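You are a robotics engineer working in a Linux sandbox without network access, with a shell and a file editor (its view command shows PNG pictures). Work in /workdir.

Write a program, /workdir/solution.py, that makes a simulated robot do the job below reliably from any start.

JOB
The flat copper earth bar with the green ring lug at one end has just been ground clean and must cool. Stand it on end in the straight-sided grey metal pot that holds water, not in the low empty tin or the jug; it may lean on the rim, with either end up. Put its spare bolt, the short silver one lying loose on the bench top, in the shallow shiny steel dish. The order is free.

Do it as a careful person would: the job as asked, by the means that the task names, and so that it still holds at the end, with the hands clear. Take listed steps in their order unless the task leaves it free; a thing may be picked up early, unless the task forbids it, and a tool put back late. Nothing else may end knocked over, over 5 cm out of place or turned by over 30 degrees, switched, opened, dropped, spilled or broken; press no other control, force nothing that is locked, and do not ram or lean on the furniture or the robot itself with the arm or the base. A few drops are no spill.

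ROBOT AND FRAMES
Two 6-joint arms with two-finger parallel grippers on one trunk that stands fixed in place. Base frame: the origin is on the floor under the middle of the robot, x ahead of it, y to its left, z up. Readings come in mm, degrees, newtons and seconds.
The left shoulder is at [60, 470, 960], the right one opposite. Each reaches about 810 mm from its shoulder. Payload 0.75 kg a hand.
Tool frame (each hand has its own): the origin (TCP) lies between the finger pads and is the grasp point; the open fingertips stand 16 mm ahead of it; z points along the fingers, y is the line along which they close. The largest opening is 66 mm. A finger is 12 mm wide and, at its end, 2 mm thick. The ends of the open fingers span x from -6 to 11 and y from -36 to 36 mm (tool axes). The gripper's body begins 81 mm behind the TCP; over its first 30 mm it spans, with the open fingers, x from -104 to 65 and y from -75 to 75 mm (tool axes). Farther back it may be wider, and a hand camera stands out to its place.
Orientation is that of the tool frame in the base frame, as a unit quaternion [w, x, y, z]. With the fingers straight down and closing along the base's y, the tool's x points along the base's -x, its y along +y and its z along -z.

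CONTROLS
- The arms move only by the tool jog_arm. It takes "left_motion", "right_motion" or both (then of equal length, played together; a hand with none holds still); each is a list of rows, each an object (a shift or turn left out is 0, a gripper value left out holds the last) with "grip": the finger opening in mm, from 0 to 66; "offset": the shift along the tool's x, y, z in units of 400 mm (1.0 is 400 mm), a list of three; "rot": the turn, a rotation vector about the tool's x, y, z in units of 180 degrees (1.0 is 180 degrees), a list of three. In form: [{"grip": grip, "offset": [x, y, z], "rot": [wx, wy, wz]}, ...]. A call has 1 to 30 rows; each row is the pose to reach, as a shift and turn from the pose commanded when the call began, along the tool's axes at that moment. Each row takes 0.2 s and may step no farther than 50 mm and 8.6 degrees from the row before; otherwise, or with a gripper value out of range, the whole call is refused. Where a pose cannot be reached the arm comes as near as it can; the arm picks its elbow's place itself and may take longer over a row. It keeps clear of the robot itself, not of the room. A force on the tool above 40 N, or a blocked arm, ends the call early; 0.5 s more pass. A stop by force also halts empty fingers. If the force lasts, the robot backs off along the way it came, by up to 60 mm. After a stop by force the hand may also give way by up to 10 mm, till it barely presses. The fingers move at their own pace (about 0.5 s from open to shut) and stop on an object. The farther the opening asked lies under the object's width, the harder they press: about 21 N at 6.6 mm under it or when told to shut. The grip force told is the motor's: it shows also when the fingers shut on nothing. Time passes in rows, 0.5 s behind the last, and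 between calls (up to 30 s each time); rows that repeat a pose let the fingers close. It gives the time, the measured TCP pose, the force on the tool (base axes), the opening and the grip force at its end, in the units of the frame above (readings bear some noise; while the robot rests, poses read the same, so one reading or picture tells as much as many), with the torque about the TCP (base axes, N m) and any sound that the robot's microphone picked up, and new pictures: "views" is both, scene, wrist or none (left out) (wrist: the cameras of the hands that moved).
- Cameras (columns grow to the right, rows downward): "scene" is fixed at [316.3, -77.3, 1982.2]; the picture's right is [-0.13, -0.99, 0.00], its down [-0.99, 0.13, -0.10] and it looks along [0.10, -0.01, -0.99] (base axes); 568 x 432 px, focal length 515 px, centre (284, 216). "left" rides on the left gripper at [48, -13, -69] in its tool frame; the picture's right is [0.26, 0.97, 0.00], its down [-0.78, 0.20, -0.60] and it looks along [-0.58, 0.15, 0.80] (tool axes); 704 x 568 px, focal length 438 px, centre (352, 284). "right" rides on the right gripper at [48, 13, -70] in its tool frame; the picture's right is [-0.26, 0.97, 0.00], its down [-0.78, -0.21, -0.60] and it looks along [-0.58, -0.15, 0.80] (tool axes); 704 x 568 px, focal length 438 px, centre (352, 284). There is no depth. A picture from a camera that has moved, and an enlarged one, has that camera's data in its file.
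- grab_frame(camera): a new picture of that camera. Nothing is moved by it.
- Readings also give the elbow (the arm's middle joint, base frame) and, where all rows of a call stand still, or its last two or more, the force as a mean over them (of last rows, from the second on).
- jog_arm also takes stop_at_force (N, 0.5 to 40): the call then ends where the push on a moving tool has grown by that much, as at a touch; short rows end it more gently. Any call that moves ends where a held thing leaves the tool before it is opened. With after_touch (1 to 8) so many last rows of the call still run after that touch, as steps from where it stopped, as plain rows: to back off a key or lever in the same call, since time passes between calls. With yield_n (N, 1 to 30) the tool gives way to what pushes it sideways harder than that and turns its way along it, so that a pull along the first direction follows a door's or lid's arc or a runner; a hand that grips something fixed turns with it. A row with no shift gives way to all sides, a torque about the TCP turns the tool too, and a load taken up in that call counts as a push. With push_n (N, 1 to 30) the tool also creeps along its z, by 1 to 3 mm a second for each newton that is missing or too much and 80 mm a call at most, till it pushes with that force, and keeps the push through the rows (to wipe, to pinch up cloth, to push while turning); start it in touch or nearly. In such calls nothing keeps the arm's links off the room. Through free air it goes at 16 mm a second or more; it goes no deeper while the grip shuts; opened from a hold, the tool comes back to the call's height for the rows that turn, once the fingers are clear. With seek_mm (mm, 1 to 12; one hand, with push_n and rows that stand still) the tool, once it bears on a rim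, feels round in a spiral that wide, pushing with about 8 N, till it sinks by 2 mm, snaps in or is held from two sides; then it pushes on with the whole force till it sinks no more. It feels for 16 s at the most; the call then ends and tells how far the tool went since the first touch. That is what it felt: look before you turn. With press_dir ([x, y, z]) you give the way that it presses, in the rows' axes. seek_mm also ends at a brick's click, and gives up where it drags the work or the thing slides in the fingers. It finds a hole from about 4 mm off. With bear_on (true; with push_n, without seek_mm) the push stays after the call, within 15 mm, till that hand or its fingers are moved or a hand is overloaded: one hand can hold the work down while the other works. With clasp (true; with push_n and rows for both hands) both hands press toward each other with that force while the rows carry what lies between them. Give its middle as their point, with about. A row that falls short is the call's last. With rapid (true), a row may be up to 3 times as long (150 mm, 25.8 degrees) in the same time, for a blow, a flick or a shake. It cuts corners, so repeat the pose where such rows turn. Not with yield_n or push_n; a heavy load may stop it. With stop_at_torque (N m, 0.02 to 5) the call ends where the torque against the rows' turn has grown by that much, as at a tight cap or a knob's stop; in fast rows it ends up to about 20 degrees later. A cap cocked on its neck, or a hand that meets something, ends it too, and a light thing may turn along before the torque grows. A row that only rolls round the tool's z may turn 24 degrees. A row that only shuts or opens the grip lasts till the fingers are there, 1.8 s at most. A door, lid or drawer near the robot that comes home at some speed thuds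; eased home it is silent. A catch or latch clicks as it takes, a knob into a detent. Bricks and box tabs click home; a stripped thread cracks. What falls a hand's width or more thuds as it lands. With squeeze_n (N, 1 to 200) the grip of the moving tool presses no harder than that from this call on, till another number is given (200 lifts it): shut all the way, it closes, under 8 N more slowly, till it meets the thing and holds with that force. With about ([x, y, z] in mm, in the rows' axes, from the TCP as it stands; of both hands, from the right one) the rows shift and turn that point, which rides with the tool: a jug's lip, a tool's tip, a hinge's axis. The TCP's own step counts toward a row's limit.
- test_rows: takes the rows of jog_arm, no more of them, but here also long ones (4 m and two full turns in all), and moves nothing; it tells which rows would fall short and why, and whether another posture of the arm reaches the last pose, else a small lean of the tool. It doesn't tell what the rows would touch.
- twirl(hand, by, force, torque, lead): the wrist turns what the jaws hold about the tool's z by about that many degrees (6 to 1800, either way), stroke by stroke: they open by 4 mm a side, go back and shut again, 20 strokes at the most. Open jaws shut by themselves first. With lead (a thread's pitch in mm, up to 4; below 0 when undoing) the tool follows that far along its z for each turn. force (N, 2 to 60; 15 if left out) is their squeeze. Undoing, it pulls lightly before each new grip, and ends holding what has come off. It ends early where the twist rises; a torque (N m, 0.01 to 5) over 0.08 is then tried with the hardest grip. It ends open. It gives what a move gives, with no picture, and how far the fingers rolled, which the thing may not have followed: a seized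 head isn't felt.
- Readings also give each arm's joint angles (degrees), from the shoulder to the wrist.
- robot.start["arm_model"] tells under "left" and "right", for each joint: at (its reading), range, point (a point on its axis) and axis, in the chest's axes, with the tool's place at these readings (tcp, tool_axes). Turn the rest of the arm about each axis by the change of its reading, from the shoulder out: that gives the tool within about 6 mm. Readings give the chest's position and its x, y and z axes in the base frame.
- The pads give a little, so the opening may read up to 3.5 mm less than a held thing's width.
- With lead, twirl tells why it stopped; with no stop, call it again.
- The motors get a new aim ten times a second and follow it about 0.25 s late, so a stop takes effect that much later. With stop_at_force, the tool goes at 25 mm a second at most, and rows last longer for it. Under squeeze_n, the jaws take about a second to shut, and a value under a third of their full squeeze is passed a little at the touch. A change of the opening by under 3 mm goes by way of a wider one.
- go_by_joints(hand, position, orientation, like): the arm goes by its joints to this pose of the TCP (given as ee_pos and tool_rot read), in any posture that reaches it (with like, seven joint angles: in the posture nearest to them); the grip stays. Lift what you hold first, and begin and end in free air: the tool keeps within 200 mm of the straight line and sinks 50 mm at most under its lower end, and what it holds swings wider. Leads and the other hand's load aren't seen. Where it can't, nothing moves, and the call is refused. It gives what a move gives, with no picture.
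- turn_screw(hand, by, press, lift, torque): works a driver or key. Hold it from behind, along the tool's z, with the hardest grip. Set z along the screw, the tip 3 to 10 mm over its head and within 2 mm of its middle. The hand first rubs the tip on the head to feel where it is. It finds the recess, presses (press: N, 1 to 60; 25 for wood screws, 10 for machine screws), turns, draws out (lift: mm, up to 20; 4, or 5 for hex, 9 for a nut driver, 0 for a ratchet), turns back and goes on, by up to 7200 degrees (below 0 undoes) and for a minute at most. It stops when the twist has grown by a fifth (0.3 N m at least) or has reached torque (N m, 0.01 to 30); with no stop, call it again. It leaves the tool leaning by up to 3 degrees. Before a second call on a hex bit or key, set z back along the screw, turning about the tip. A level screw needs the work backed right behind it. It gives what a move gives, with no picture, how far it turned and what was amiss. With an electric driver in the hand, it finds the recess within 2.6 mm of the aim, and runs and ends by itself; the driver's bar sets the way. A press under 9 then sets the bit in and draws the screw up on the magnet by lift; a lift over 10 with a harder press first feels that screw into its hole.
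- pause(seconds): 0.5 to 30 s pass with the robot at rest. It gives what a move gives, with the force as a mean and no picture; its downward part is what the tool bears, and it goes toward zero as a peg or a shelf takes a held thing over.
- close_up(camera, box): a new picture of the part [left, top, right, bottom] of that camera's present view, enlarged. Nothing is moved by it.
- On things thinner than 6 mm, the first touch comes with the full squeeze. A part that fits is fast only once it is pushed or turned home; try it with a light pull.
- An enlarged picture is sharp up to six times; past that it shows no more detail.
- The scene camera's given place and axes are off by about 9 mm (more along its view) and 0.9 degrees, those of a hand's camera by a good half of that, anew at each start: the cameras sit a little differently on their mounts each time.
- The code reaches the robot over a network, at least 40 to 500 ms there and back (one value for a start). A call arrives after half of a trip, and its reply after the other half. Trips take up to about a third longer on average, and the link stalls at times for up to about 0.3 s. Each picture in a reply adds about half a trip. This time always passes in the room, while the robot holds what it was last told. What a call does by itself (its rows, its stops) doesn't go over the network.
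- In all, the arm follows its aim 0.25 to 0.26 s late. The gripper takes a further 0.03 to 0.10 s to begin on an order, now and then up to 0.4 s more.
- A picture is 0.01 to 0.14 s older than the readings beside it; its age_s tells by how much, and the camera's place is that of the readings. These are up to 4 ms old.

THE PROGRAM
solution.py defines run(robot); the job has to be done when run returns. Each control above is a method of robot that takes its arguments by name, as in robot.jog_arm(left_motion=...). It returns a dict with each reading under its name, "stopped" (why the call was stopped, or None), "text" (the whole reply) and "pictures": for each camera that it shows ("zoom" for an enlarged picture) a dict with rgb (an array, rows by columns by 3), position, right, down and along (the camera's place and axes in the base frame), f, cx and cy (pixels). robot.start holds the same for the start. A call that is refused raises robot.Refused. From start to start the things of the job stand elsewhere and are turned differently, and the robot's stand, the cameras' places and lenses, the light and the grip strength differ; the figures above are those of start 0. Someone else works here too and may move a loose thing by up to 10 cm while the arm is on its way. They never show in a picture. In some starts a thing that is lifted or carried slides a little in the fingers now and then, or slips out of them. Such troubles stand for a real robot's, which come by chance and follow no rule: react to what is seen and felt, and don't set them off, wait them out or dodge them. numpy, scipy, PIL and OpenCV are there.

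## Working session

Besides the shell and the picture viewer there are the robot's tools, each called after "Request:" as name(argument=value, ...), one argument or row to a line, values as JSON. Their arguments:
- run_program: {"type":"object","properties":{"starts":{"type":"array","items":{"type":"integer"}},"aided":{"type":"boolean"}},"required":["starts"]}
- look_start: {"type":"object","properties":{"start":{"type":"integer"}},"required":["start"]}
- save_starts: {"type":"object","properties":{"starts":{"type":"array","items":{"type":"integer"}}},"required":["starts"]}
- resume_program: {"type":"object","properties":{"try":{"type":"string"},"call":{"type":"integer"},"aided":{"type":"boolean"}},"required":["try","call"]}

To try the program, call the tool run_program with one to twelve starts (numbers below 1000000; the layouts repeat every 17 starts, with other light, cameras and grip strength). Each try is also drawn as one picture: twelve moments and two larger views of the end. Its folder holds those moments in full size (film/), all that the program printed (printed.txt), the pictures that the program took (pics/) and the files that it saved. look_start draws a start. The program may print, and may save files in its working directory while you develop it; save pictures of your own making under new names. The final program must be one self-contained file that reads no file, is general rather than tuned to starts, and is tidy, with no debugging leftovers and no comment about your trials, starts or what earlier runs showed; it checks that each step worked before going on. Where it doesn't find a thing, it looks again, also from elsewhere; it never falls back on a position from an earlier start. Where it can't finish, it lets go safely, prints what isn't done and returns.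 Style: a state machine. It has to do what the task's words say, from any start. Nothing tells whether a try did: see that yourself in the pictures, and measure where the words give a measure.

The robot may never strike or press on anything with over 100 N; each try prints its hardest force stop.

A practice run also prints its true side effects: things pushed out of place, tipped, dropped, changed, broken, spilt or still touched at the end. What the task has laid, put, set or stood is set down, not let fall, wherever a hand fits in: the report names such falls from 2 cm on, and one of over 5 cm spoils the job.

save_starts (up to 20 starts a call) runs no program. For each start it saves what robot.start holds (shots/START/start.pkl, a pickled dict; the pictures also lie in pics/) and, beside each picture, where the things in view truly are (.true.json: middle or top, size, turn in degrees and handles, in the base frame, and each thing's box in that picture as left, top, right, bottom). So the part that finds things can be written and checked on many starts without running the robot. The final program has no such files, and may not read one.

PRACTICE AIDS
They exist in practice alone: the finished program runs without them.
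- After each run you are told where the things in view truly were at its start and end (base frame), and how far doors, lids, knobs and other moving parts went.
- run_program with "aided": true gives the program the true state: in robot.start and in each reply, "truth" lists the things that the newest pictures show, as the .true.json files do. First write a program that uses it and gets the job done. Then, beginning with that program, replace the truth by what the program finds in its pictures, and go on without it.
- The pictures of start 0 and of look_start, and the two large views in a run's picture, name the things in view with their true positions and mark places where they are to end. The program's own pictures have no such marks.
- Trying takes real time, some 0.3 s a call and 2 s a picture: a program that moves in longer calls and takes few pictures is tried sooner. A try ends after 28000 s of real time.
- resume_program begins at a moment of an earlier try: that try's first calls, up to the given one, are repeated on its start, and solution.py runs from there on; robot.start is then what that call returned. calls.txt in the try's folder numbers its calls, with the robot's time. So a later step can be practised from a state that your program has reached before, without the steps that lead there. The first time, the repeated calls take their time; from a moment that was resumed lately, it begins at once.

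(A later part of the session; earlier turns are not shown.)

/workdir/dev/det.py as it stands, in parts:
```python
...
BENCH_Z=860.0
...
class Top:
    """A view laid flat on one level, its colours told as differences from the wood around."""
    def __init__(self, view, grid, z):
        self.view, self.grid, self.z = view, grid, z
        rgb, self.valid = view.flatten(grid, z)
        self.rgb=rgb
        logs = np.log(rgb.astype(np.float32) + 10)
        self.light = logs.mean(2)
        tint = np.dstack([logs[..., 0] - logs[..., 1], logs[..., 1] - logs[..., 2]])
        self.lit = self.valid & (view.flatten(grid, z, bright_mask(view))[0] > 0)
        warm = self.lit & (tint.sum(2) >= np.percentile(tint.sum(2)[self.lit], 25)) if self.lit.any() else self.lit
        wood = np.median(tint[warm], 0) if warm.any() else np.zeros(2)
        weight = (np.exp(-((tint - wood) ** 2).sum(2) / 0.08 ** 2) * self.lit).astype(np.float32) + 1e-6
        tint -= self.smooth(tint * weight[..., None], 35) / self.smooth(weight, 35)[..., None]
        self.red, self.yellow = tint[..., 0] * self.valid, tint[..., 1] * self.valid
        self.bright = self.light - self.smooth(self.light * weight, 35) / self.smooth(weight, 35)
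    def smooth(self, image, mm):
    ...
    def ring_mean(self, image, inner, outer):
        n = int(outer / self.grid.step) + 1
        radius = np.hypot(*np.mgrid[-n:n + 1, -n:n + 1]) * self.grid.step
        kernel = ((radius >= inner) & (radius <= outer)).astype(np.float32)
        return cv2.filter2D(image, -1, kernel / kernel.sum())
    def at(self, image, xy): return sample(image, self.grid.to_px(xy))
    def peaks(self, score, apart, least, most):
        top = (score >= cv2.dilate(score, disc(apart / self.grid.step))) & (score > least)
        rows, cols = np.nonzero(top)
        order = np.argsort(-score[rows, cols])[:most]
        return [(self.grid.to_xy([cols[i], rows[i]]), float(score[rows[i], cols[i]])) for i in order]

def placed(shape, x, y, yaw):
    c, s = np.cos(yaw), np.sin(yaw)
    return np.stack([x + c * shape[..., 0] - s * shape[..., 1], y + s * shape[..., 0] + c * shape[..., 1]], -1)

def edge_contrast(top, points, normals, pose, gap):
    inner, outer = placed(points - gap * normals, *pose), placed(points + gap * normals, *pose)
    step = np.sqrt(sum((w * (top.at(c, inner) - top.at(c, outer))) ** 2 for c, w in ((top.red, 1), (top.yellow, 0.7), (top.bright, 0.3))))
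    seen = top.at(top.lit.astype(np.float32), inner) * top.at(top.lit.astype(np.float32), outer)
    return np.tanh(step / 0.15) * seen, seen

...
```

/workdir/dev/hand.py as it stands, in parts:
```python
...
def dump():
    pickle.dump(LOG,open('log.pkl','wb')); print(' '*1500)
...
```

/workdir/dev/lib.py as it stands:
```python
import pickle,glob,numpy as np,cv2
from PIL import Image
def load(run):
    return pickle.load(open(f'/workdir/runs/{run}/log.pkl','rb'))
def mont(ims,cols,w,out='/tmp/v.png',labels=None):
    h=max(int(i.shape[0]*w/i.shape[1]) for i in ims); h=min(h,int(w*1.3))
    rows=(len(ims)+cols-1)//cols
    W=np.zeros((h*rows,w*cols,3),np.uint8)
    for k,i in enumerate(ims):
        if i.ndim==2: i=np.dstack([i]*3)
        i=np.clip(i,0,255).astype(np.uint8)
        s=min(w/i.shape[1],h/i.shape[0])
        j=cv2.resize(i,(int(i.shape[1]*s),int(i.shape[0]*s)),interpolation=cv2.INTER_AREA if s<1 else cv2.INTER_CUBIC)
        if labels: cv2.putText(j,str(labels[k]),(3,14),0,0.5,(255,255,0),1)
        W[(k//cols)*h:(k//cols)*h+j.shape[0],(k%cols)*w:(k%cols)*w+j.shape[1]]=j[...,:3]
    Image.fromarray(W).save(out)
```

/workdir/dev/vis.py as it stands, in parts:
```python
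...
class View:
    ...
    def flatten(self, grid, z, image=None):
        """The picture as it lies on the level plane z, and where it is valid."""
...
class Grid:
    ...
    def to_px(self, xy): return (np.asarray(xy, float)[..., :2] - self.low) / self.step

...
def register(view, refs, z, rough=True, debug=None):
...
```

View /tmp/v.png

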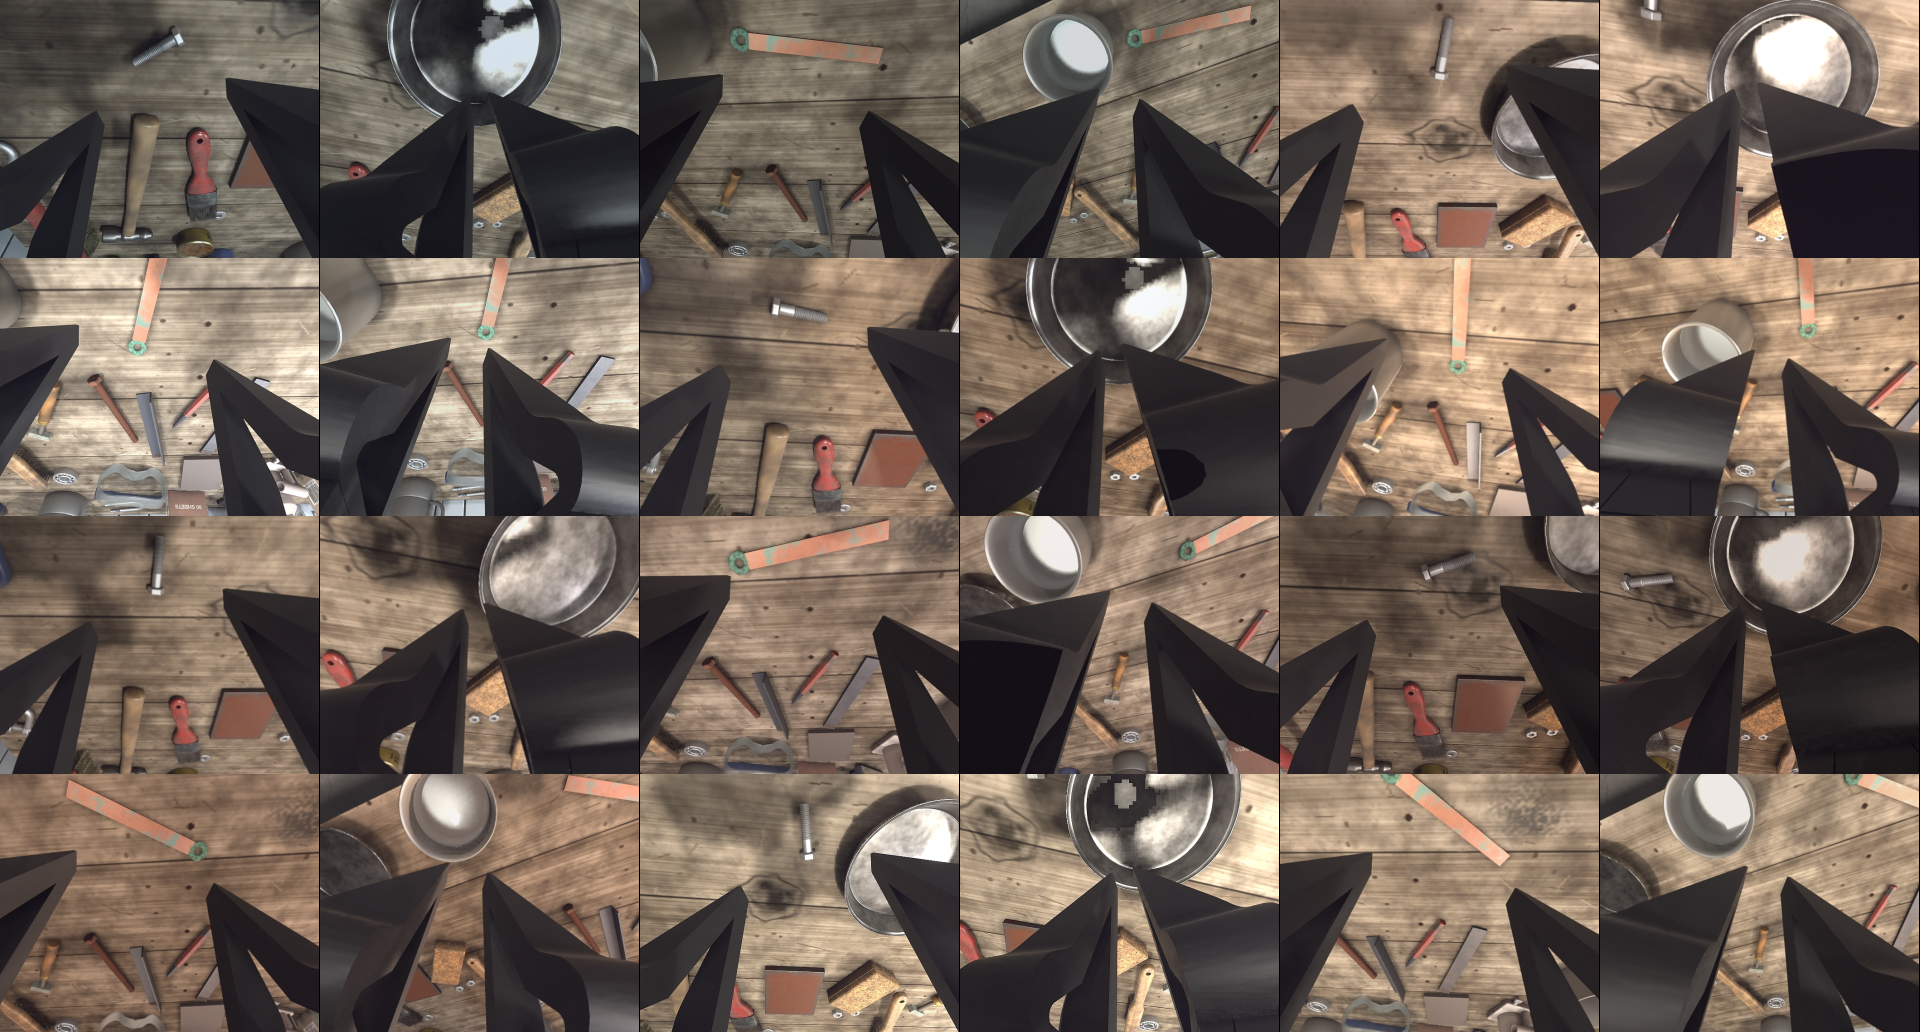

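```bash
cd /workdir/dev; cat > t_feat.py <<'E'
from lib import *
exec(open('vis.py').read()); exec(open('det.py').read())
ims=[]
for s in (17,20,21,22,23,24):
    L=load(f'008_start{s}')
    sc=View([r for t,r in L if t=='scene'][0]['pictures']['scene'])
    top=Top(sc,Grid([250,-620],[760,560],1.5),866)
    for im in (top.rgb,128-top.red*600,128-top.yellow*500): ims.append(im)
mont(ims,9,210)
W=[np.clip(np.dstack([i]*3) if i.ndim==2 else i,0,255).astype(np.uint8) for i in ims]
Image.fromarray(np.vstack([np.hstack(W[:6]),np.hstack(W[6:12])])).save('/tmp/v.png')
E
python3 t_feat.py
```

```text
(no output)
```

View /tmp/v.png

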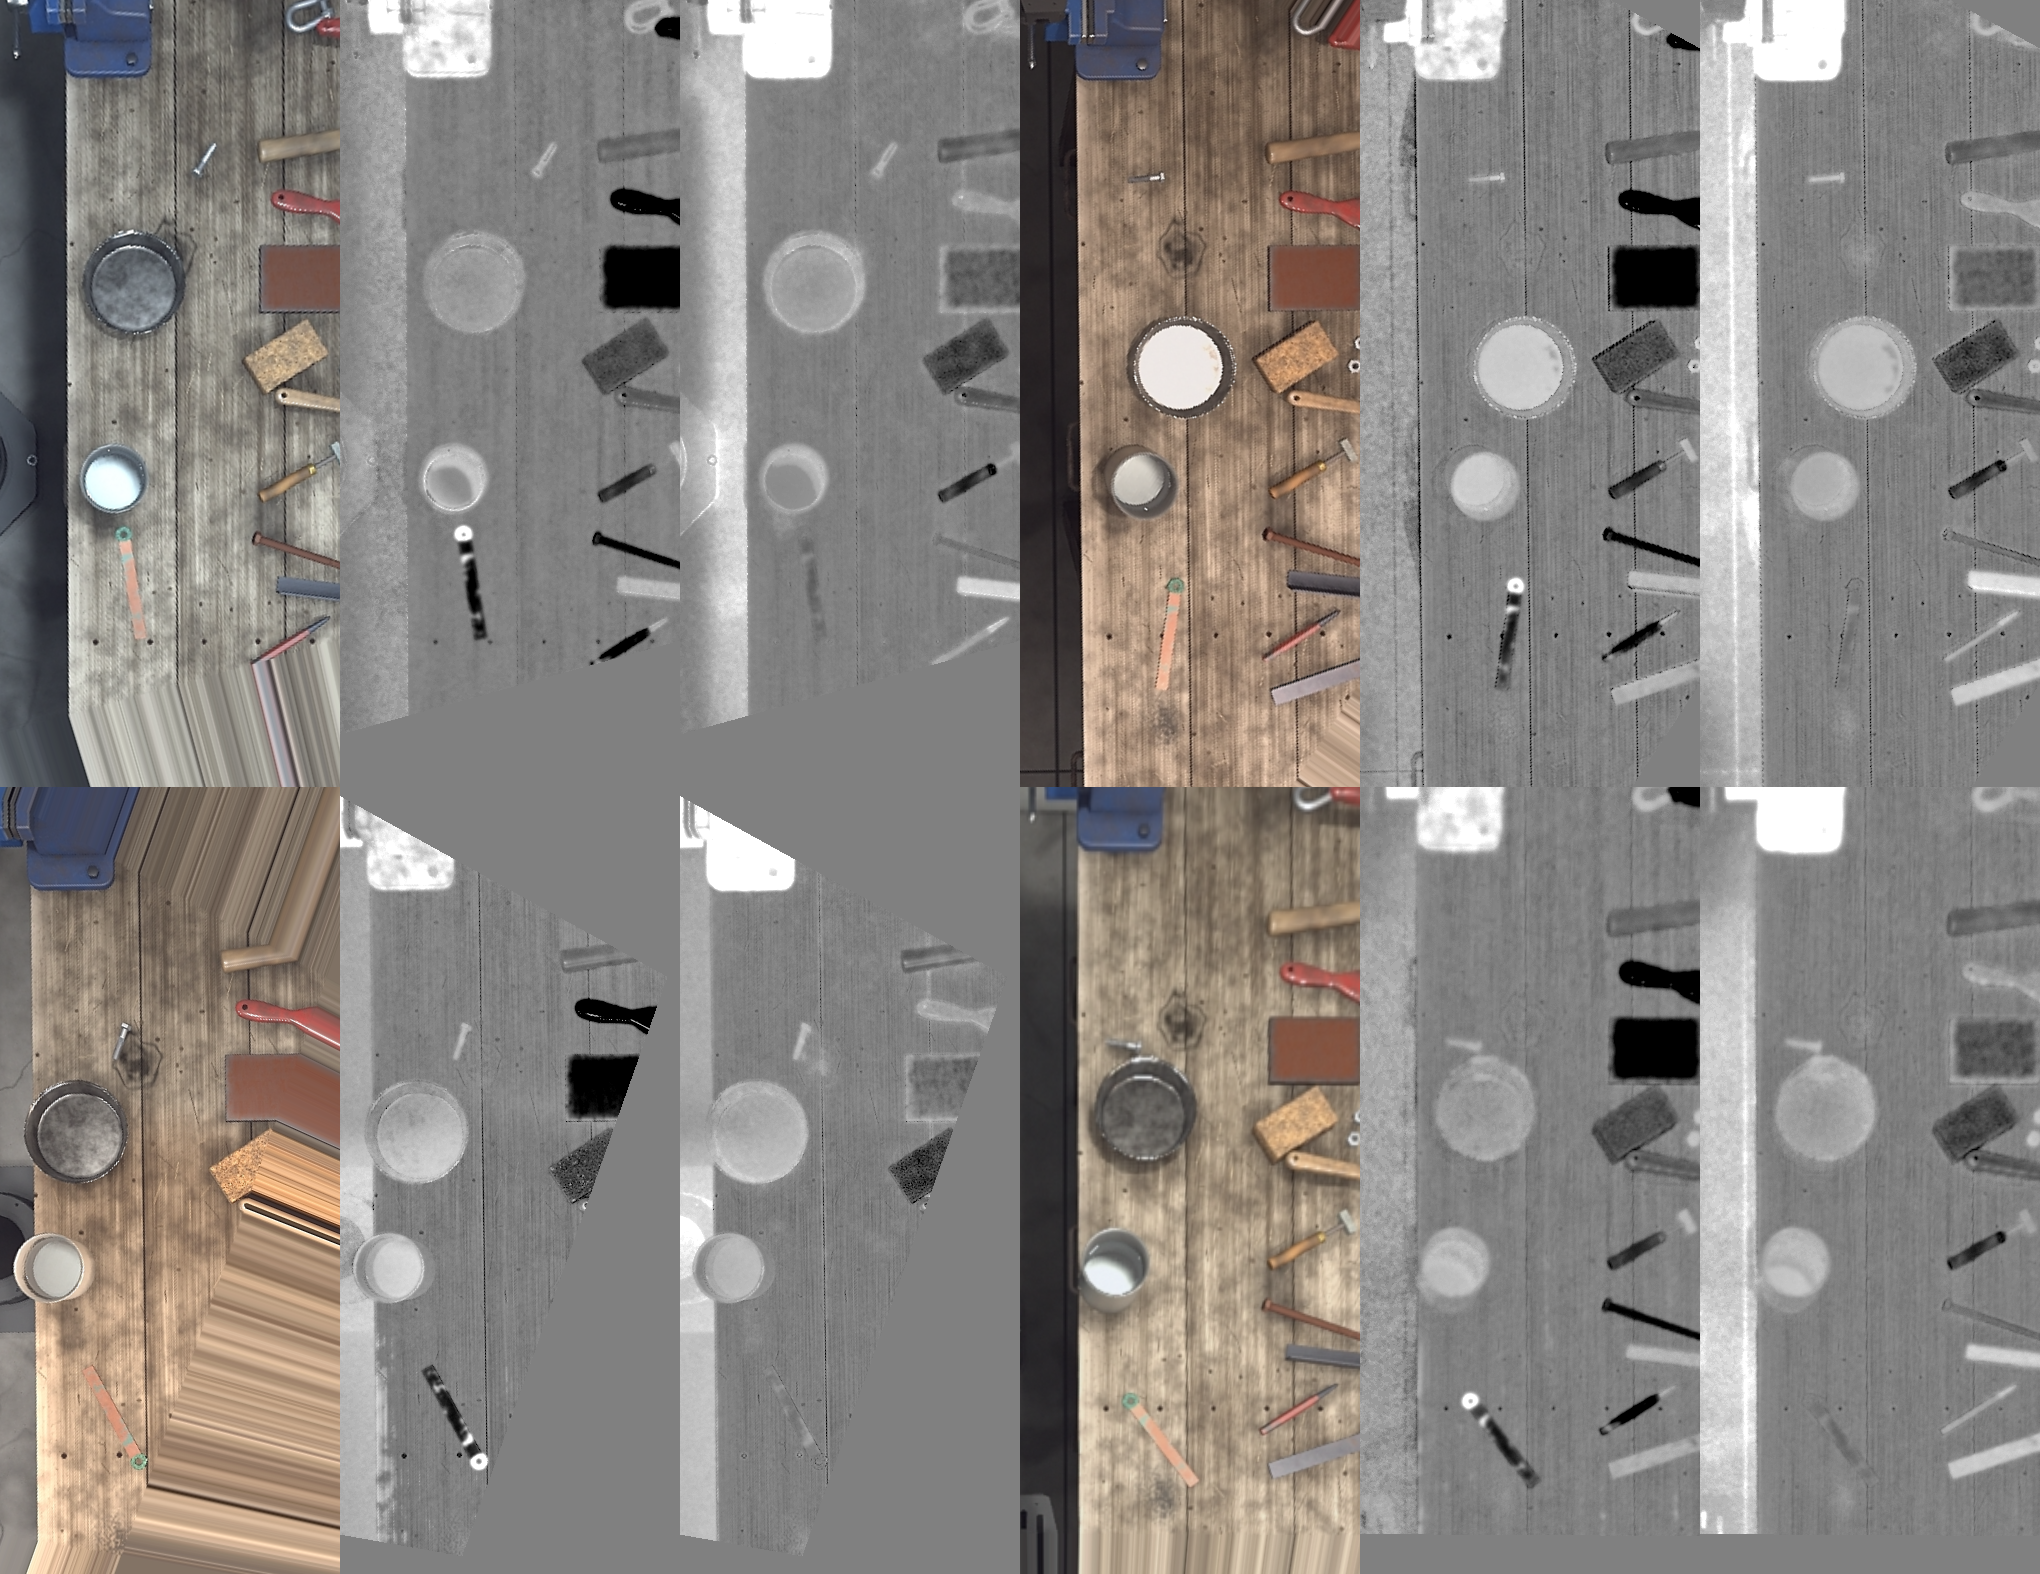

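```bash
cd /workdir/dev; cat > det2.py <<'E'
from collections import namedtuple
from scipy.signal import fftconvolve
Vessel = namedtuple("Vessel", "name height radius circles")
POT = Vessel("pot", 100, 47.5, ((46, 100, 1.0), (44, 62, 0.5), (46.5, 0, 0.3)))
DISH = Vessel("dish", 42, 75, ((73, 42, 1.0), (58, 3, 0.8)))

def circle_score(view, grid, radius, z):
    """For each centre, how well the edges on level z follow a circle of that radius (at most 1)."""
    rgb, valid = view.flatten(grid, z)
    logs = cv2.GaussianBlur(np.log(rgb.astype(np.float32) + 10), (0, 0), 0.8)
    logs = np.dstack([logs.mean(2), 1.5 * (logs[..., 0] - logs[..., 2])])
    gy, gx = np.gradient(logs, grid.step, axis=(0, 1))
    squares = ((gx + 1j * gy) ** 2).sum(2)
    field = squares / ((gx ** 2 + gy ** 2).sum(2) + 0.03 ** 2) * valid
    n = int((radius + 5) / grid.step) + 1
    dy, dx = np.mgrid[-n:n + 1, -n:n + 1] * grid.step
    weight = np.exp(-0.5 * ((np.hypot(dx, dy) - radius) / max(1.5, grid.step)) ** 2)
    return fftconvolve(field, weight * np.exp(-2j * np.arctan2(dy, dx)) / weight.sum(), "same").real

def find_vessel(view, vessel, low, high, step):
    grid = Grid(np.array(low) - vessel.radius, np.array(high) + vessel.radius, step)
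    top = Top(view, grid, BENCH_Z + vessel.height)
    score = sum(w * circle_score(view, grid, r, BENCH_Z + z) for r, z, w in vessel.circles) / sum(c[2] for c in vessel.circles)
    grey = top.ring_mean(np.clip(top.steel / 0.06, 0, 1) * top.lit, 0, 0.85 * vessel.radius)
    return [(np.r_[xy, BENCH_Z], s, float(top.at(grey, xy[None])[0])) for xy, s in top.peaks((score * (0.5 + 0.5 * grey)).astype(np.float32), 20, 0.0, 3)]
E
sed -i 's|        self.bright = self.light|        self.steel = np.minimum(-1.3 * self.red, -self.yellow)\n        self.bright = self.light|' det.py
cat > t_round.py <<'E'
from lib import *
exec(open('vis.py').read()); exec(open('det.py').read()); exec(open('det2.py').read())
np.set_printoptions(precision=1,suppress=True,linewidth=170)
# radial/height profile
acc={}
for s in range(17,26):
    L=load(f'008_start{s}')
    T={t['name']:np.array(t['centre']) for t in L[0][1]}
    sc=View([r for t,r in L if t=='scene'][0]['pictures']['scene'])
    Z=[View(r['pictures']['zoom']) for t,r in L if t=='zoom']
    for V,n,z in((POT,'quench pot',Z[1]),(DISH,'steel parts dish',Z[2])):
        a=find_vessel(sc,V,[280,-600],[750,600],1.8)
        b=find_vessel(z,V,a[0][0][:2]-40,a[0][0][:2]+40,0.8)
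        print(s,V.name,a[0][0][:2]-T[n][:2],'%.2f %.2f next %.2f'%(a[0][1],a[0][2],a[1][1]),b[0][0][:2]-a[0][0][:2],'%.2f %.2f'%b[0][1:])
        c=b[0][0];g=Grid(c-90,c+90,0.8);px=g.to_px(c).round().astype(int)
        rs=np.arange(40,51,1) if V is POT else np.arange(52,79,2)
        zs=np.arange(0,111,10) if V is POT else np.arange(0,50,7)
        acc.setdefault(V.name,[]).append([[circle_score(z,g,r,860+h)[px[1],px[0]] for r in rs] for h in zs])
for k in acc: print(k); print((np.mean(acc[k],0)*100).round().astype(int))
E
python3 t_round.py
```

```text
17 pot [ 2.5 -8.7] 0.56 0.71 next 0.21 [-1.1  1.3] 0.75 0.97
17 dish [-0.2 -8.2] 0.41 0.88 next 0.22 [0.2 3.4] 0.43 0.81
18 pot [  8.9 -10.5] 0.64 1.00 next 0.22 [0.5 1.3] 0.72 1.00
18 dish [13.8 -9.2] 0.41 0.64 next 0.20 [ 0.2 -0.6] 0.41 0.61
19 pot [0.3 0.1] 0.67 1.00 next 0.25 [1.3 1.3] 0.74 1.00
19 dish [3.2 1. ] 0.48 1.00 next 0.16 [-3.8 -0.6] 0.48 0.94
20 pot [-9.5 -9.7] 0.60 1.00 next 0.25 [-1.1 -1.1] 0.59 1.00
20 dish [-16.2  -9.2] 0.44 0.98 next 0.24 [1.8 0.2] 0.49 0.90
21 pot [-0.1 27.5] 0.62 0.92 next 0.23 [-0.3  0.5] 0.69 0.94
21 dish [-0.6 31.4] 0.44 0.93 next 0.13 [ 1.  -2.2] 0.37 0.49
22 pot [-12.3  11.1] 0.51 1.00 next 0.20 [0.5 1.3] 0.59 1.00
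22 dish [-13.4  13.6] 0.38 0.88 next 0.22 [-0.6  2.6] 0.44 0.81
23 pot [-11.7 -17.5] 0.62 1.00 next 0.20 [0.5 2.9] 0.72 1.00
23 dish [-11.2 -19.4] 0.40 0.80 next 0.17 [-0.6  4.2] 0.40 0.71
24 pot [-8.1  1.7] 0.59 1.00 next 0.23 [-0.3  1.3] 0.69 1.00
24 dish [-8.   5.8] 0.42 0.76 next 0.18 [ 1.  -0.6] 0.42 0.56
25 pot [ 20.5 -37.1] 0.51 1.00 next 0.25 [0.5 0.5] 0.56 0.87
25 dish [ 28.4 -41.8] 0.38 0.99 next 0.18 [-19.   -1.4] 0.42 0.93
pot
[[35 37 40 45 49 51 50 47 42 36 31]
 [35 39 45 50 53 53 51 46 41 37 33]
 [41 46 49 49 48 47 46 45 44 41 39]
 [47 47 45 43 42 43 45 48 49 48 45]
 [45 44 42 41 42 45 49 52 53 52 49]
 [43 44 46 48 51 53 53 53 52 49 47]
 [46 51 56 57 56 54 52 52 51 51 48]
 [53 57 58 57 57 57 58 58 57 54 50]
 [49 54 59 63 66 68 68 67 63 56 48]
 [45 54 64 73 77 77 76 73 66 54 40]
 [47 57 66 73 78 81 79 72 60 43 28]
 [51 57 63 68 70 69 64 56 46 36 26]]
dish
[[ 6 13 23 32 39 46 53 54 48 41 35 32 30 27]
 [ 2  7 18 34 50 59 59 54 44 33 29 32 33 31]
 [ 2  5 17 39 59 66 59 47 38 33 30 31 36 37]
 [ 5 10 22 40 57 62 53 41 37 36 33 34 40 45]
 [10 20 28 36 48 52 46 40 37 39 41 43 46 46]
 [18 25 28 32 36 40 42 40 38 43 54 55 47 39]
 [23 25 26 25 28 33 38 40 43 51 60 61 45 27]
 [23 22 21 21 24 30 37 43 51 56 58 54 38 22]]
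```

```bash
cd /workdir/dev; sed -i 's|((46, 100, 1.0), (44, 62, 0.5), (46.5, 0, 0.3))|((45.3, 99, 1.0), (43, 62, 0.3))|; s|((73, 42, 1.0), (58, 3, 0.8))|((73, 42, 1.0), (62, 14, 1.0))|' det2.py; sed -i 's|zs=np.arange(0,111,10) if V is POT else np.arange(0,50,7)|zs=np.arange(40,111,10) if V is POT else np.arange(0,50,4)|; s|np.arange(52,79,2)|np.arange(57,78,1)|' t_round.py; python3 t_round.py
```

```text
17 pot [ 0.7 -8.7] 0.59 0.70 next 0.26 [-0.3  2.1] 0.79 0.97
17 dish [-0.2 -8.2] 0.57 0.88 next 0.19 [-0.6  1.8] 0.60 0.81
18 pot [  8.9 -10.5] 0.68 1.00 next 0.22 [1.3 1.3] 0.78 1.00
18 dish [ 13.8 -12.8] 0.56 0.63 next 0.20 [0.2 1.8] 0.56 0.61
19 pot [0.3 0.1] 0.70 1.00 next 0.27 [2.1 1.3] 0.79 1.00
19 dish [ 1.4 -4.4] 0.62 1.00 next 0.15 [0.2 4.2] 0.64 0.94
20 pot [-9.5 -9.7] 0.69 1.00 next 0.25 [-1.1 -1.1] 0.71 1.00
20 dish [-14.4  -9.2] 0.65 0.98 next 0.22 [0.2 0.2] 0.69 0.90
21 pot [-0.1 27.5] 0.65 0.92 next 0.26 [-0.3  0.5] 0.75 0.94
21 dish [-2.4 27.8] 0.59 0.92 next 0.14 [0.2 1.8] 0.48 0.43
22 pot [-10.5  12.9] 0.63 1.00 next 0.23 [-1.1 -0.3] 0.72 1.00
22 dish [-15.2  20.8] 0.46 0.89 next 0.21 [ 1.  -4.6] 0.61 0.81
23 pot [-11.7 -17.5] 0.65 1.00 next 0.21 [1.3 2.9] 0.79 1.00
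23 dish [-11.2 -19.4] 0.54 0.80 next 0.16 [-1.4  2.6] 0.56 0.70
24 pot [-9.9  3.5] 0.63 1.00 next 0.25 [ 2.1 -0.3] 0.76 1.00
24 dish [-8.   2.2] 0.59 0.76 next 0.17 [-0.6  1.8] 0.57 0.56
25 pot [ 20.5 -37.1] 0.63 1.00 next 0.26 [0.5 0.5] 0.69 0.87
25 dish [ 21.2 -38.2] 0.56 1.00 next 0.19 [0.2 1. ] 0.63 0.92
pot
[[46 44 42 40 41 44 48 52 52 51 47]
 [44 44 45 47 49 51 52 52 51 48 46]
 [47 51 55 56 55 52 50 50 50 49 47]
 [54 57 58 57 56 56 56 56 55 53 50]
 [51 55 59 62 65 67 67 65 61 55 48]
 [46 55 65 73 77 77 76 72 65 54 41]
 [47 57 67 75 79 81 80 74 61 44 27]
 [51 58 64 70 72 72 67 58 47 36 25]]
dish
[[22 29 36 44 50 56 60 62 63 61 56 51 44 39 34 32 31 32 33 33 33]
 [20 30 40 51 59 64 66 66 64 61 55 48 40 33 29 28 29 31 33 35 35]
 [20 33 46 58 66 70 70 68 64 58 50 43 36 31 28 27 28 30 33 36 38]
 [22 36 50 61 69 73 73 68 60 51 44 39 35 32 29 27 28 29 33 37 41]
 [26 37 49 61 69 74 72 65 55 46 40 37 35 33 31 29 29 30 34 39 44]
 [28 36 46 57 66 69 66 60 52 45 39 36 34 33 33 32 32 33 37 42 47]
 [30 35 43 52 58 61 59 55 50 45 40 36 34 34 35 36 38 40 42 46 49]
 [30 34 39 44 49 52 53 52 49 44 40 36 34 35 38 42 46 48 49 49 50]
 [29 32 34 37 41 44 47 48 46 43 39 37 36 38 43 49 54 55 54 51 48]
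 [27 28 29 32 35 39 42 43 43 41 39 39 40 44 49 55 59 60 58 52 45]
 [24 24 26 28 31 34 37 39 40 40 41 43 47 50 53 57 61 63 59 51 40]
 [22 22 24 26 28 30 33 36 39 41 44 48 51 53 55 58 61 61 56 46 35]
 [20 21 22 23 25 28 31 35 39 44 48 51 53 55 56 58 58 54 48 40 31]]
```

```bash
cd /workdir/dev; sed -i 's|((73, 42, 1.0), (62, 14, 1.0))|((73.5, 40, 1.0), (62, 14, 1.0))|' det2.py; cat >> det2.py <<'E'

def fit_outline(top, points, normals, pose, gaps):
    scale = np.array([1, 1, 1 / np.abs(points).max()])
    for gap in gaps:
        gap = max(gap, 0.8 * top.grid.step)
        best = minimize(lambda d: -edge_contrast(top, points, normals, pose + d * scale, gap)[0].mean(), np.zeros(3), method="Nelder-Mead",
                        options=dict(initial_simplex=np.r_[np.zeros((1, 3)), 1.5 * np.eye(3)], xatol=0.05, fatol=1e-4))
        pose = pose + best.x * scale
    return pose

def find_bolts(view, low, high, step, z=BENCH_Z + 8):
    top = Top(view, Grid(np.array(low) - 45, np.array(high) + 45, step), z)
    full = 0.09
    steel = (np.clip(top.steel / full, 0, 1) * top.lit).astype(np.float32)
    other = (np.clip((np.hypot(top.red, top.yellow) - 0.03) / full, 0, 1) * top.lit).astype(np.float32)
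    n = int(42 / step)
    dy, dx = np.mgrid[-n:n + 1, -n:n + 1] * step
    yaws = np.radians(np.arange(0, 180, 10.0))
    scores = []
    for yaw in yaws:
        u, v = np.abs(dx * np.cos(yaw) + dy * np.sin(yaw)), np.abs(dy * np.cos(yaw) - dx * np.sin(yaw))
        mean = lambda image, where: cv2.filter2D(image, -1, (where / where.sum()).astype(np.float32))
        scores.append(mean(steel, (u < 26) & (v < 4.5)) - mean(other, (u < 28) & (v > 10) & (v < 16))
                      - 0.7 * mean(other, (u > 32) & (u < 41) & (v < 6)) - 0.5 * mean(1 - steel, (u < 26) & (u > 16) & (v < 4.5)))
    scores = np.array(scores)
    run = np.arange(-25, 19, 3.0)
    points = np.r_[np.c_[run, 0 * run + 5], np.c_[run, 0 * run - 5], [[-27.5, -2], [-27.5, 2], [27.5, -6], [27.5, -2], [27.5, 2], [27.5, 6], [23, 8.5], [26, 8.5], [23, -8.5], [26, -8.5]]]
    normals = np.array([[0, 1]] * len(run) + [[0, -1]] * len(run) + [[-1, 0]] * 2 + [[1, 0]] * 4 + [[0, 1]] * 2 + [[0, -1]] * 2)
    found = []
    for xy, score in top.peaks(scores.max(0), 20, 0.0, 4):
        col, row = top.grid.to_px(xy).round().astype(int)
        yaw = yaws[scores[:, row, col].argmax()]
        fits = []
        for turn in (0, np.pi):
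            pose = np.r_[xy, yaw + turn]; scale=np.array([1,1,0.04])
            def fit(d, gap):
                p = pose + d * scale
                return (top.at(steel, placed(points - gap * normals, *p)) - top.at(steel, placed(points + gap * normals, *p))).mean()
            best = minimize(lambda d: -fit(d, 2.5), np.zeros(3), method="Nelder-Mead", options=dict(initial_simplex=np.r_[np.zeros((1, 3)), 1.5 * np.eye(3)], xatol=0.05, fatol=1e-4))
            fits.append((-best.fun, pose + best.x * scale))
        edge, pose = max(fits, key=lambda f: f[0])
        found.append(dict(centre=np.r_[pose[:2], BENCH_Z], yaw=pose[2], score=score, edge=edge, margin=abs(fits[0][0]-fits[1][0]), steel=float(np.median(top.at(top.steel,placed(np.c_[run,0*run],*pose))))))
    return found
E
cat > t_bolt.py <<'E'
from lib import *
import json,time
exec(open('vis.py').read()); exec(open('det.py').read()); exec(open('det2.py').read())
np.set_printoptions(precision=1,suppress=True,linewidth=170)
def show(f,t): return '%s %4.0f s=%.2f e=%.2f m=%.2f st=%.2f'%(f['centre'][:2]-t['centre'][:2],(np.degrees(f['yaw'])-t['yaw']+90)%360-90,f['score'],f['edge'],f['margin'],f['steel'])
for s in range(17):
    d=pickle.load(open(f'../shots/{s}/start.pkl','rb'));sc=View(d['pictures']['scene'])
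    t=[t for t in json.load(open(f'../shots/{s}/pics/000_scene.true.json'))['things'] if t['name']=='bolt']
    if not t: continue
    t0=time.time();a=find_bolts(sc,[280,-600],[750,600],1.5)
    print(s,show(a[0],t[0]) if a else None,'|',[(f['centre'][:2].round(),round(f['score'],2),round(f['edge'],2)) for f in a[1:2]],round(time.time()-t0,1))
for s in range(17,26):
    L=load(f'008_start{s}')
    T={t['name']:t for t in L[0][1]};t=T['bolt']
    sc=View([r for t,r in L if t=='scene'][0]['pictures']['scene'])
    Z=[View(r['pictures']['zoom']) for t,r in L if t=='zoom']
    a=find_bolts(sc,[280,-600],[750,600],1.5);c=a[0]['centre'][:2]
    b=find_bolts(Z[3],c-30,c+30,0.6)
    w=View([r for t,r in L if t=='bolt'][-1]['pictures']['right']);w,info=register(w,[sc]+Z,860)
    e=find_bolts(w,c-100,c+100,0.8)
    print(s,show(a[0],t),'next %.2f'%a[1]['score'] if len(a)>1 else '','|',show(b[0],t),'|',show(e[0],t),len(e))
E
python3 t_bolt.py
```

```text
0 [-7.9  0.2]  179 s=0.96 e=0.84 m=0.12 st=0.13 | [(array([ 718., -579.]), 0.72, np.float64(0.6))] 8.7
1 [  4.1 -32.1]  178 s=0.80 e=0.67 m=0.10 st=0.10 | [(array([ 399., -642.]), 0.69, np.float64(0.4))] 6.6
2 [12.5  6.4]  182 s=0.92 e=0.79 m=0.11 st=0.09 | [(array([ 468., -503.]), 0.68, np.float64(0.47))] 6.5
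3 [-3.4 -1.3]  180 s=0.88 e=0.85 m=0.16 st=0.12 | [(array([ 330., -583.]), 0.65, np.float64(0.46))] 6.1
4 [-15.7  19.3]  179 s=0.93 e=0.78 m=0.10 st=0.10 | [(array([698., -66.]), 0.72, np.float64(0.37))] 6.3
5 [-2.3 -6.8]  178 s=0.90 e=0.88 m=0.13 st=0.12 | [(array([ 792., -117.]), 0.56, np.float64(0.19))] 6.4
6 [ 11.8 -10.9]  180 s=0.90 e=0.83 m=0.13 st=0.12 | [(array([ 742., -133.]), 0.61, np.float64(0.37))] 6.3
7 [-13.6 -13.5]  179 s=0.93 e=0.89 m=0.15 st=0.14 | [(array([ 396., -572.]), 0.62, np.float64(0.47))] 6.3
8 [-10.6   1.3]  181 s=0.92 e=0.80 m=0.08 st=0.12 | [(array([715., -20.]), 0.59, np.float64(0.36))] 5.3
9 [0.8 4. ]  180 s=0.91 e=0.75 m=0.06 st=0.14 | [(array([783., -20.]), 0.54, np.float64(0.34))] 5.8
10 [-3.1  3. ]  182 s=0.92 e=0.68 m=0.09 st=0.10 | [(array([720., -72.]), 0.68, np.float64(0.33))] 5.3
11 [-3.5 -3.2]  180 s=0.87 e=0.80 m=0.10 st=0.11 | [(array([ 673., -176.]), 0.63, np.float64(0.32))] 5.1
12 [ 6.4 13.2]  181 s=0.92 e=0.86 m=0.14 st=0.14 | [(array([732., -67.]), 0.56, np.float64(0.37))] 4.9
13 [ -3.1 -25.3]  179 s=0.95 e=0.79 m=0.10 st=0.13 | [(array([ 239., -420.]), 0.77, np.float64(0.42))] 5.6
14 [-0.5 -3.8]  177 s=0.82 e=0.81 m=0.14 st=0.15 | [(array([729., -87.]), 0.56, np.float64(0.39))] 5.3
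15 [16.9 26. ]  180 s=0.95 e=0.80 m=0.14 st=0.14 | [(array([794., -92.]), 0.69, np.float64(0.2))] 5.4
16 [-9.7 -8.1]  180 s=0.97 e=0.71 m=0.07 st=0.11 | [(array([ 766., -132.]), 0.7, np.float64(0.35))] 6.1
17 [-1.8 -5.6]  181 s=0.78 e=0.66 m=0.11 st=0.07 next 0.57 | [-1.6 -5.2]  182 s=0.92 e=0.94 m=0.16 st=0.10 | [-1.  -5.6]  179 s=0.73 e=0.97 m=0.16 st=0.13 1
18 [ 15.4 -13.7]  181 s=0.84 e=0.86 m=0.14 st=0.12 next 0.54 | [ 15.2 -13.5]  180 s=0.94 e=0.99 m=0.16 st=0.12 | [ 16.4 -14.4]  184 s=0.90 e=0.98 m=0.16 st=0.12 4
19 [ 2.9 -4.4]  179 s=0.96 e=0.82 m=0.12 st=0.15 next 0.64 | [ 2.5 -6.2]  182 s=0.97 e=0.92 m=0.18 st=0.15 | [ 2.1 -4.4]  182 s=0.92 e=0.97 m=0.16 st=0.15 1
20 [-15.1  -3.6]  182 s=0.78 e=0.67 m=0.06 st=0.11 next 0.48 | [-16.5  -3. ]  179 s=0.86 e=0.97 m=0.15 st=0.13 | [-14.9  -3.9]  176 s=0.75 e=0.82 m=0.05 st=0.12 1
21 [-3.4 28.9]  178 s=0.88 e=0.87 m=0.16 st=0.12 next 0.52 | [-3.4 29.5]  180 s=0.92 e=0.96 m=0.13 st=0.11 | [-3.7 29.8]  178 s=0.88 e=0.86 m=0.06 st=0.11 2Traceback (most recent call last):
  File "/workdir/dev/t_bolt.py", line 21, in <module>
    print(s,show(a[0],t),'next %.2f'%a[1]['score'] if len(a)>1 else '','|',show(b[0],t),'|',show(e[0],t),len(e))
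                                                                                ~^^^
IndexError: list index out of range
```

```bash
cd /workdir/dev; cat > t_b2.py <<'E'
from lib import *
exec(open('vis.py').read()); exec(open('det.py').read()); exec(open('det2.py').read())
ims=[]
for s in range(17,26):
    L=load(f'008_start{s}')
    T={t['name']:t for t in L[0][1]};t=T['bolt']
    sc=View([r for t,r in L if t=='scene'][0]['pictures']['scene'])
    Z=[View(r['pictures']['zoom']) for t,r in L if t=='zoom']
    c=np.array(t['centre'][:2])
    w0=View([r for t,r in L if t=='bolt'][-1]['pictures']['right']);w,info=register(w0,[sc]+Z,860);print(s,info)
    top=Top(w or w0,Grid(c-145,c+145,0.8),868)
    ims+=[top.rgb*top.lit[...,None],128+top.steel*700]
mont(ims,6,300)
E
python3 t_b2.py
```

```text
17 [(214, 167, 2.3), (208, 148, 1.07), (178, 127, 0.39)]
18 [(204, 140, 1.79), (194, 180, 0.46), (211, 191, 0.28)]
19 [(200, 149, 3.55), (202, 154, 0.98), (180, 150, 0.39)]
20 [(225, 171, 2.21), (201, 186, 0.56), (231, 209, 0.26)]
21 [(142, 116, 1.57), (171, 163, 0.59), (175, 148, 0.51)]
22 [(180, 120, 2.32), (165, 130, 0.7), (171, 154, 0.49)]
23 [(208, 183, 2.01), (225, 173, 1.01), (194, 137, 0.82)]
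24 [(190, 134, 2.73), (183, 151, 0.91), (162, 120, 0.49)]
25 [(220, 162, 1.6), (222, 218, 0.49), (232, 198, 0.38)]
```

View /tmp/v.png

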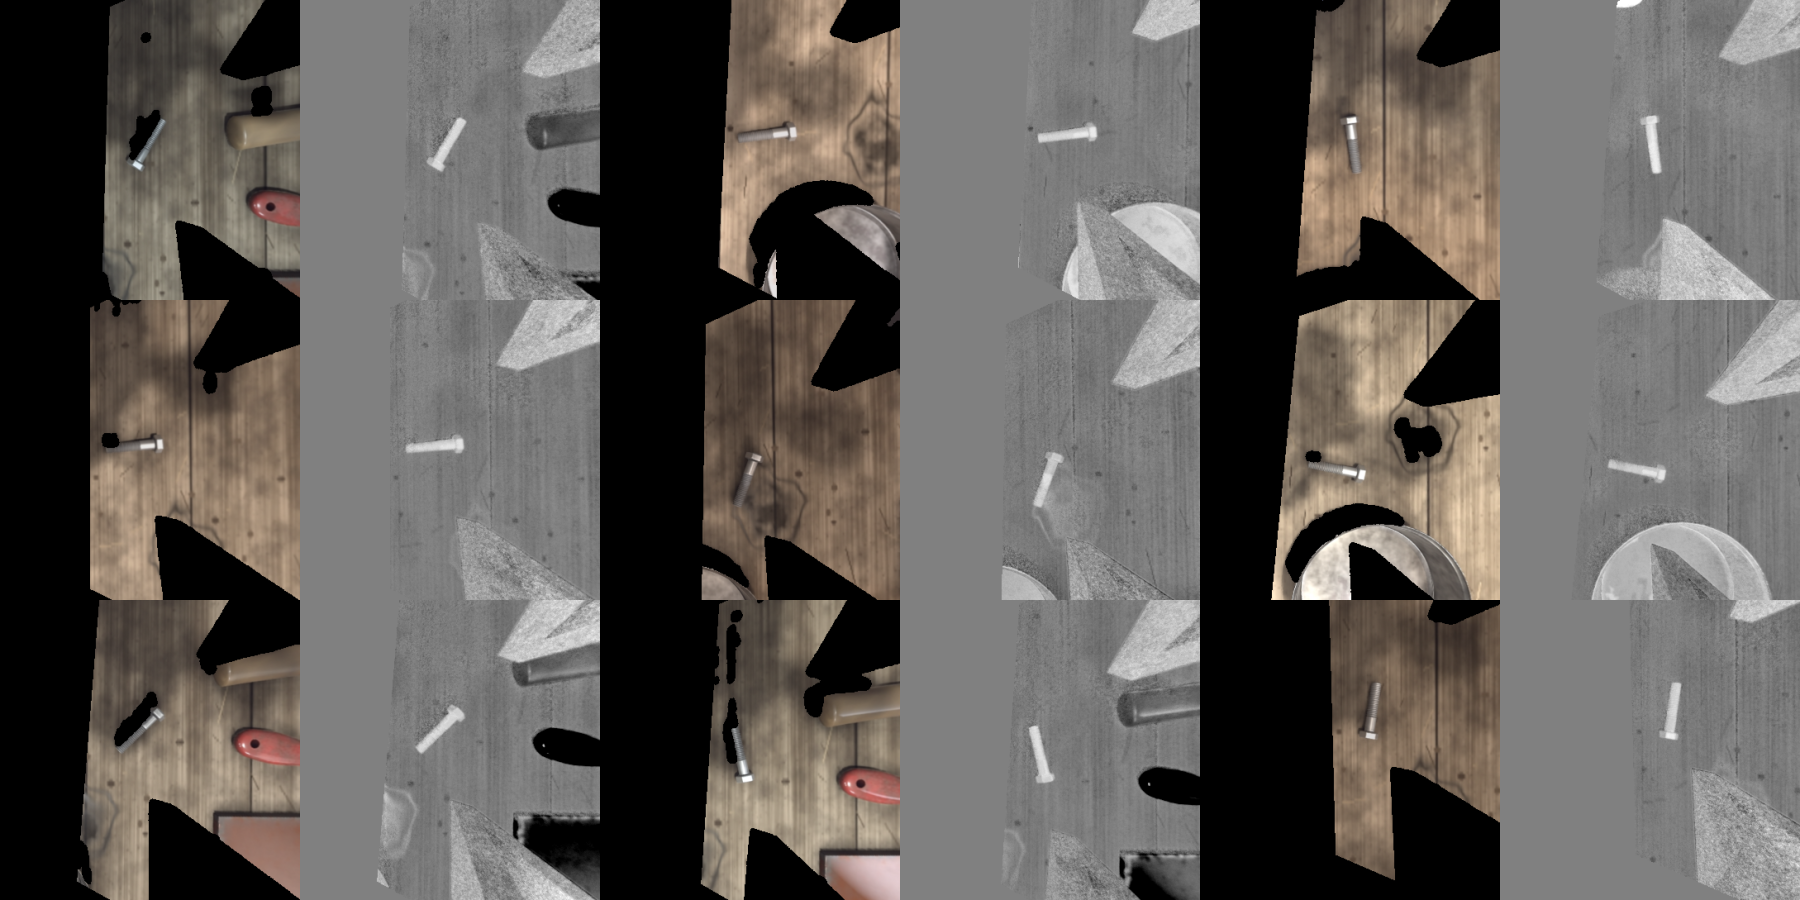

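```bash
cd /workdir/dev; python3 - <<'E'
import json,numpy as np,glob,pickle
out={}
for s in range(17):
    T={}
    for f in glob.glob(f'../shots/{s}/pics/*.true.json'):
        for t in json.load(open(f))['things']: T[t['name']]=t
    out[s]=T
    b,p,d,o=(T.get(k) for k in('copper earth bar','quench pot','steel parts dish','bolt'))
    L,R=np.array([60,470]),np.array([60,-470])
    c=np.array(b['centre'][:2]);y=np.radians(b['yaw']);u=np.array([np.cos(y),np.sin(y)])
    spot=c-u*51
    rad=np.degrees(np.arctan2(*(spot-L)[::-1]))
    print(s,'bar',c,b['yaw'],'spotdist %.0f ringdir-radial %.0f spot-pot %.0f'%(np.linalg.norm(spot-L),(b['yaw']-rad+180)%360-180,np.linalg.norm(spot-p['centre'][:2])),'pot',p['centre'][:2],round(np.linalg.norm(p['centre'][:2]-L)),'dish',d['centre'][:2],round(np.linalg.norm(d['centre'][:2]-R)),'bolt',o['centre'][:2],o['yaw'],round(np.linalg.norm(o['centre'][:2]-R)),round(np.linalg.norm(np.array(o['centre'][:2])-d['centre'][:2])))
pickle.dump(out,open('layouts.pkl','wb'))
E
```

```text
0 bar [446. 260.] -99.0 spotdist 425 ringdir-radial -77 spot-pot 203 pot [419.0, 110.0] 508 dish [450.0, -179.0] 487 bolt [558.0, -374.0] -58.0 507 223
1 bar [564. 330.] -16.0 spotdist 472 ringdir-radial -1 spot-pot 212 pot [562.0, 137.0] 602 dish [508.0, -70.0] 601 bolt [442.0, -196.0] 171.0 470 142
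2 bar [486. 226.] 2.0 spotdist 448 ringdir-radial 35 spot-pot 166 pot [549.0, 103.0] 611 dish [470.0, -163.0] 512 bolt [482.0, -366.0] 81.0 435 203
3 bar [482. 346.] -81.0 spotdist 421 ringdir-radial -71 spot-pot 297 pot [431.0, 102.0] 523 dish [502.0, -61.0] 602 bolt [454.0, -349.0] 175.0 412 292
4 bar [418. 295.] 62.0 spotdist 400 ringdir-radial 95 spot-pot 184 pot [346.0, 72.0] 490 dish [373.0, -125.0] 466 bolt [434.0, -267.0] 110.0 426 155
5 bar [473. 347.] -128.0 spotdist 452 ringdir-radial -117 spot-pot 298 pot [396.0, 110.0] 492 dish [447.0, -136.0] 511 bolt [418.0, -252.0] -169.0 419 120
6 bar [418. 309.] -104.0 spotdist 387 ringdir-radial -87 spot-pot 305 pot [435.0, 54.0] 560 dish [398.0, -220.0] 420 bolt [514.0, -375.0] 134.0 464 194
7 bar [365. 197.] 36.0 spotdist 402 ringdir-radial 85 spot-pot 166 pot [363.0, 6.0] 554 dish [465.0, -148.0] 517 bolt [509.0, -392.0] -102.0 456 248
8 bar [385. 432.] 77.0 spotdist 326 ringdir-radial 93 spot-pot 159 pot [374.0, 223.0] 400 dish [407.0, -32.0] 559 bolt [399.0, -288.0] -80.0 385 256
9 bar [461. 348.] -65.0 spotdist 387 ringdir-radial -54 spot-pot 218 pot [507.0, 187.0] 529 dish [435.0, -39.0] 571 bolt [423.0, -267.0] -120.0 416 228
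10 bar [501. 337.] -100.0 spotdist 457 ringdir-radial -90 spot-pot 275 pot [347.0, 166.0] 418 dish [420.0, -87.0] 526 bolt [354.0, -245.0] -9.0 370 171
11 bar [433. 237.] 140.0 spotdist 490 ringdir-radial 173 spot-pot 186 pot [379.0, 43.0] 533 dish [368.0, -223.0] 395 bolt [422.0, -375.0] 22.0 374 161
12 bar [406. 261.] 31.0 spotdist 383 ringdir-radial 69 spot-pot 206 pot [513.0, 94.0] 589 dish [416.0, -124.0] 496 bolt [437.0, -371.0] -73.0 390 248
13 bar [523. 325.] 148.0 spotdist 535 ringdir-radial 167 spot-pot 246 pot [460.0, 76.0] 561 dish [428.0, -82.0] 535 bolt [443.0, -212.0] 0.0 462 131
14 bar [473. 393.] 37.0 spotdist 388 ringdir-radial 53 spot-pot 256 pot [440.0, 106.0] 526 dish [395.0, -80.0] 514 bolt [399.0, -272.0] -154.0 393 192
15 bar [530. 173.] -109.0 spotdist 547 ringdir-radial -82 spot-pot 231 pot [467.0, 4.0] 619 dish [492.0, -175.0] 523 bolt [419.0, -411.0] -83.0 364 247
16 bar [429. 309.] 129.0 spotdist 448 ringdir-radial 156 spot-pot 243 pot [401.0, 34.0] 554 dish [511.0, -162.0] 546 bolt [601.0, -399.0] -92.0 546 254
```

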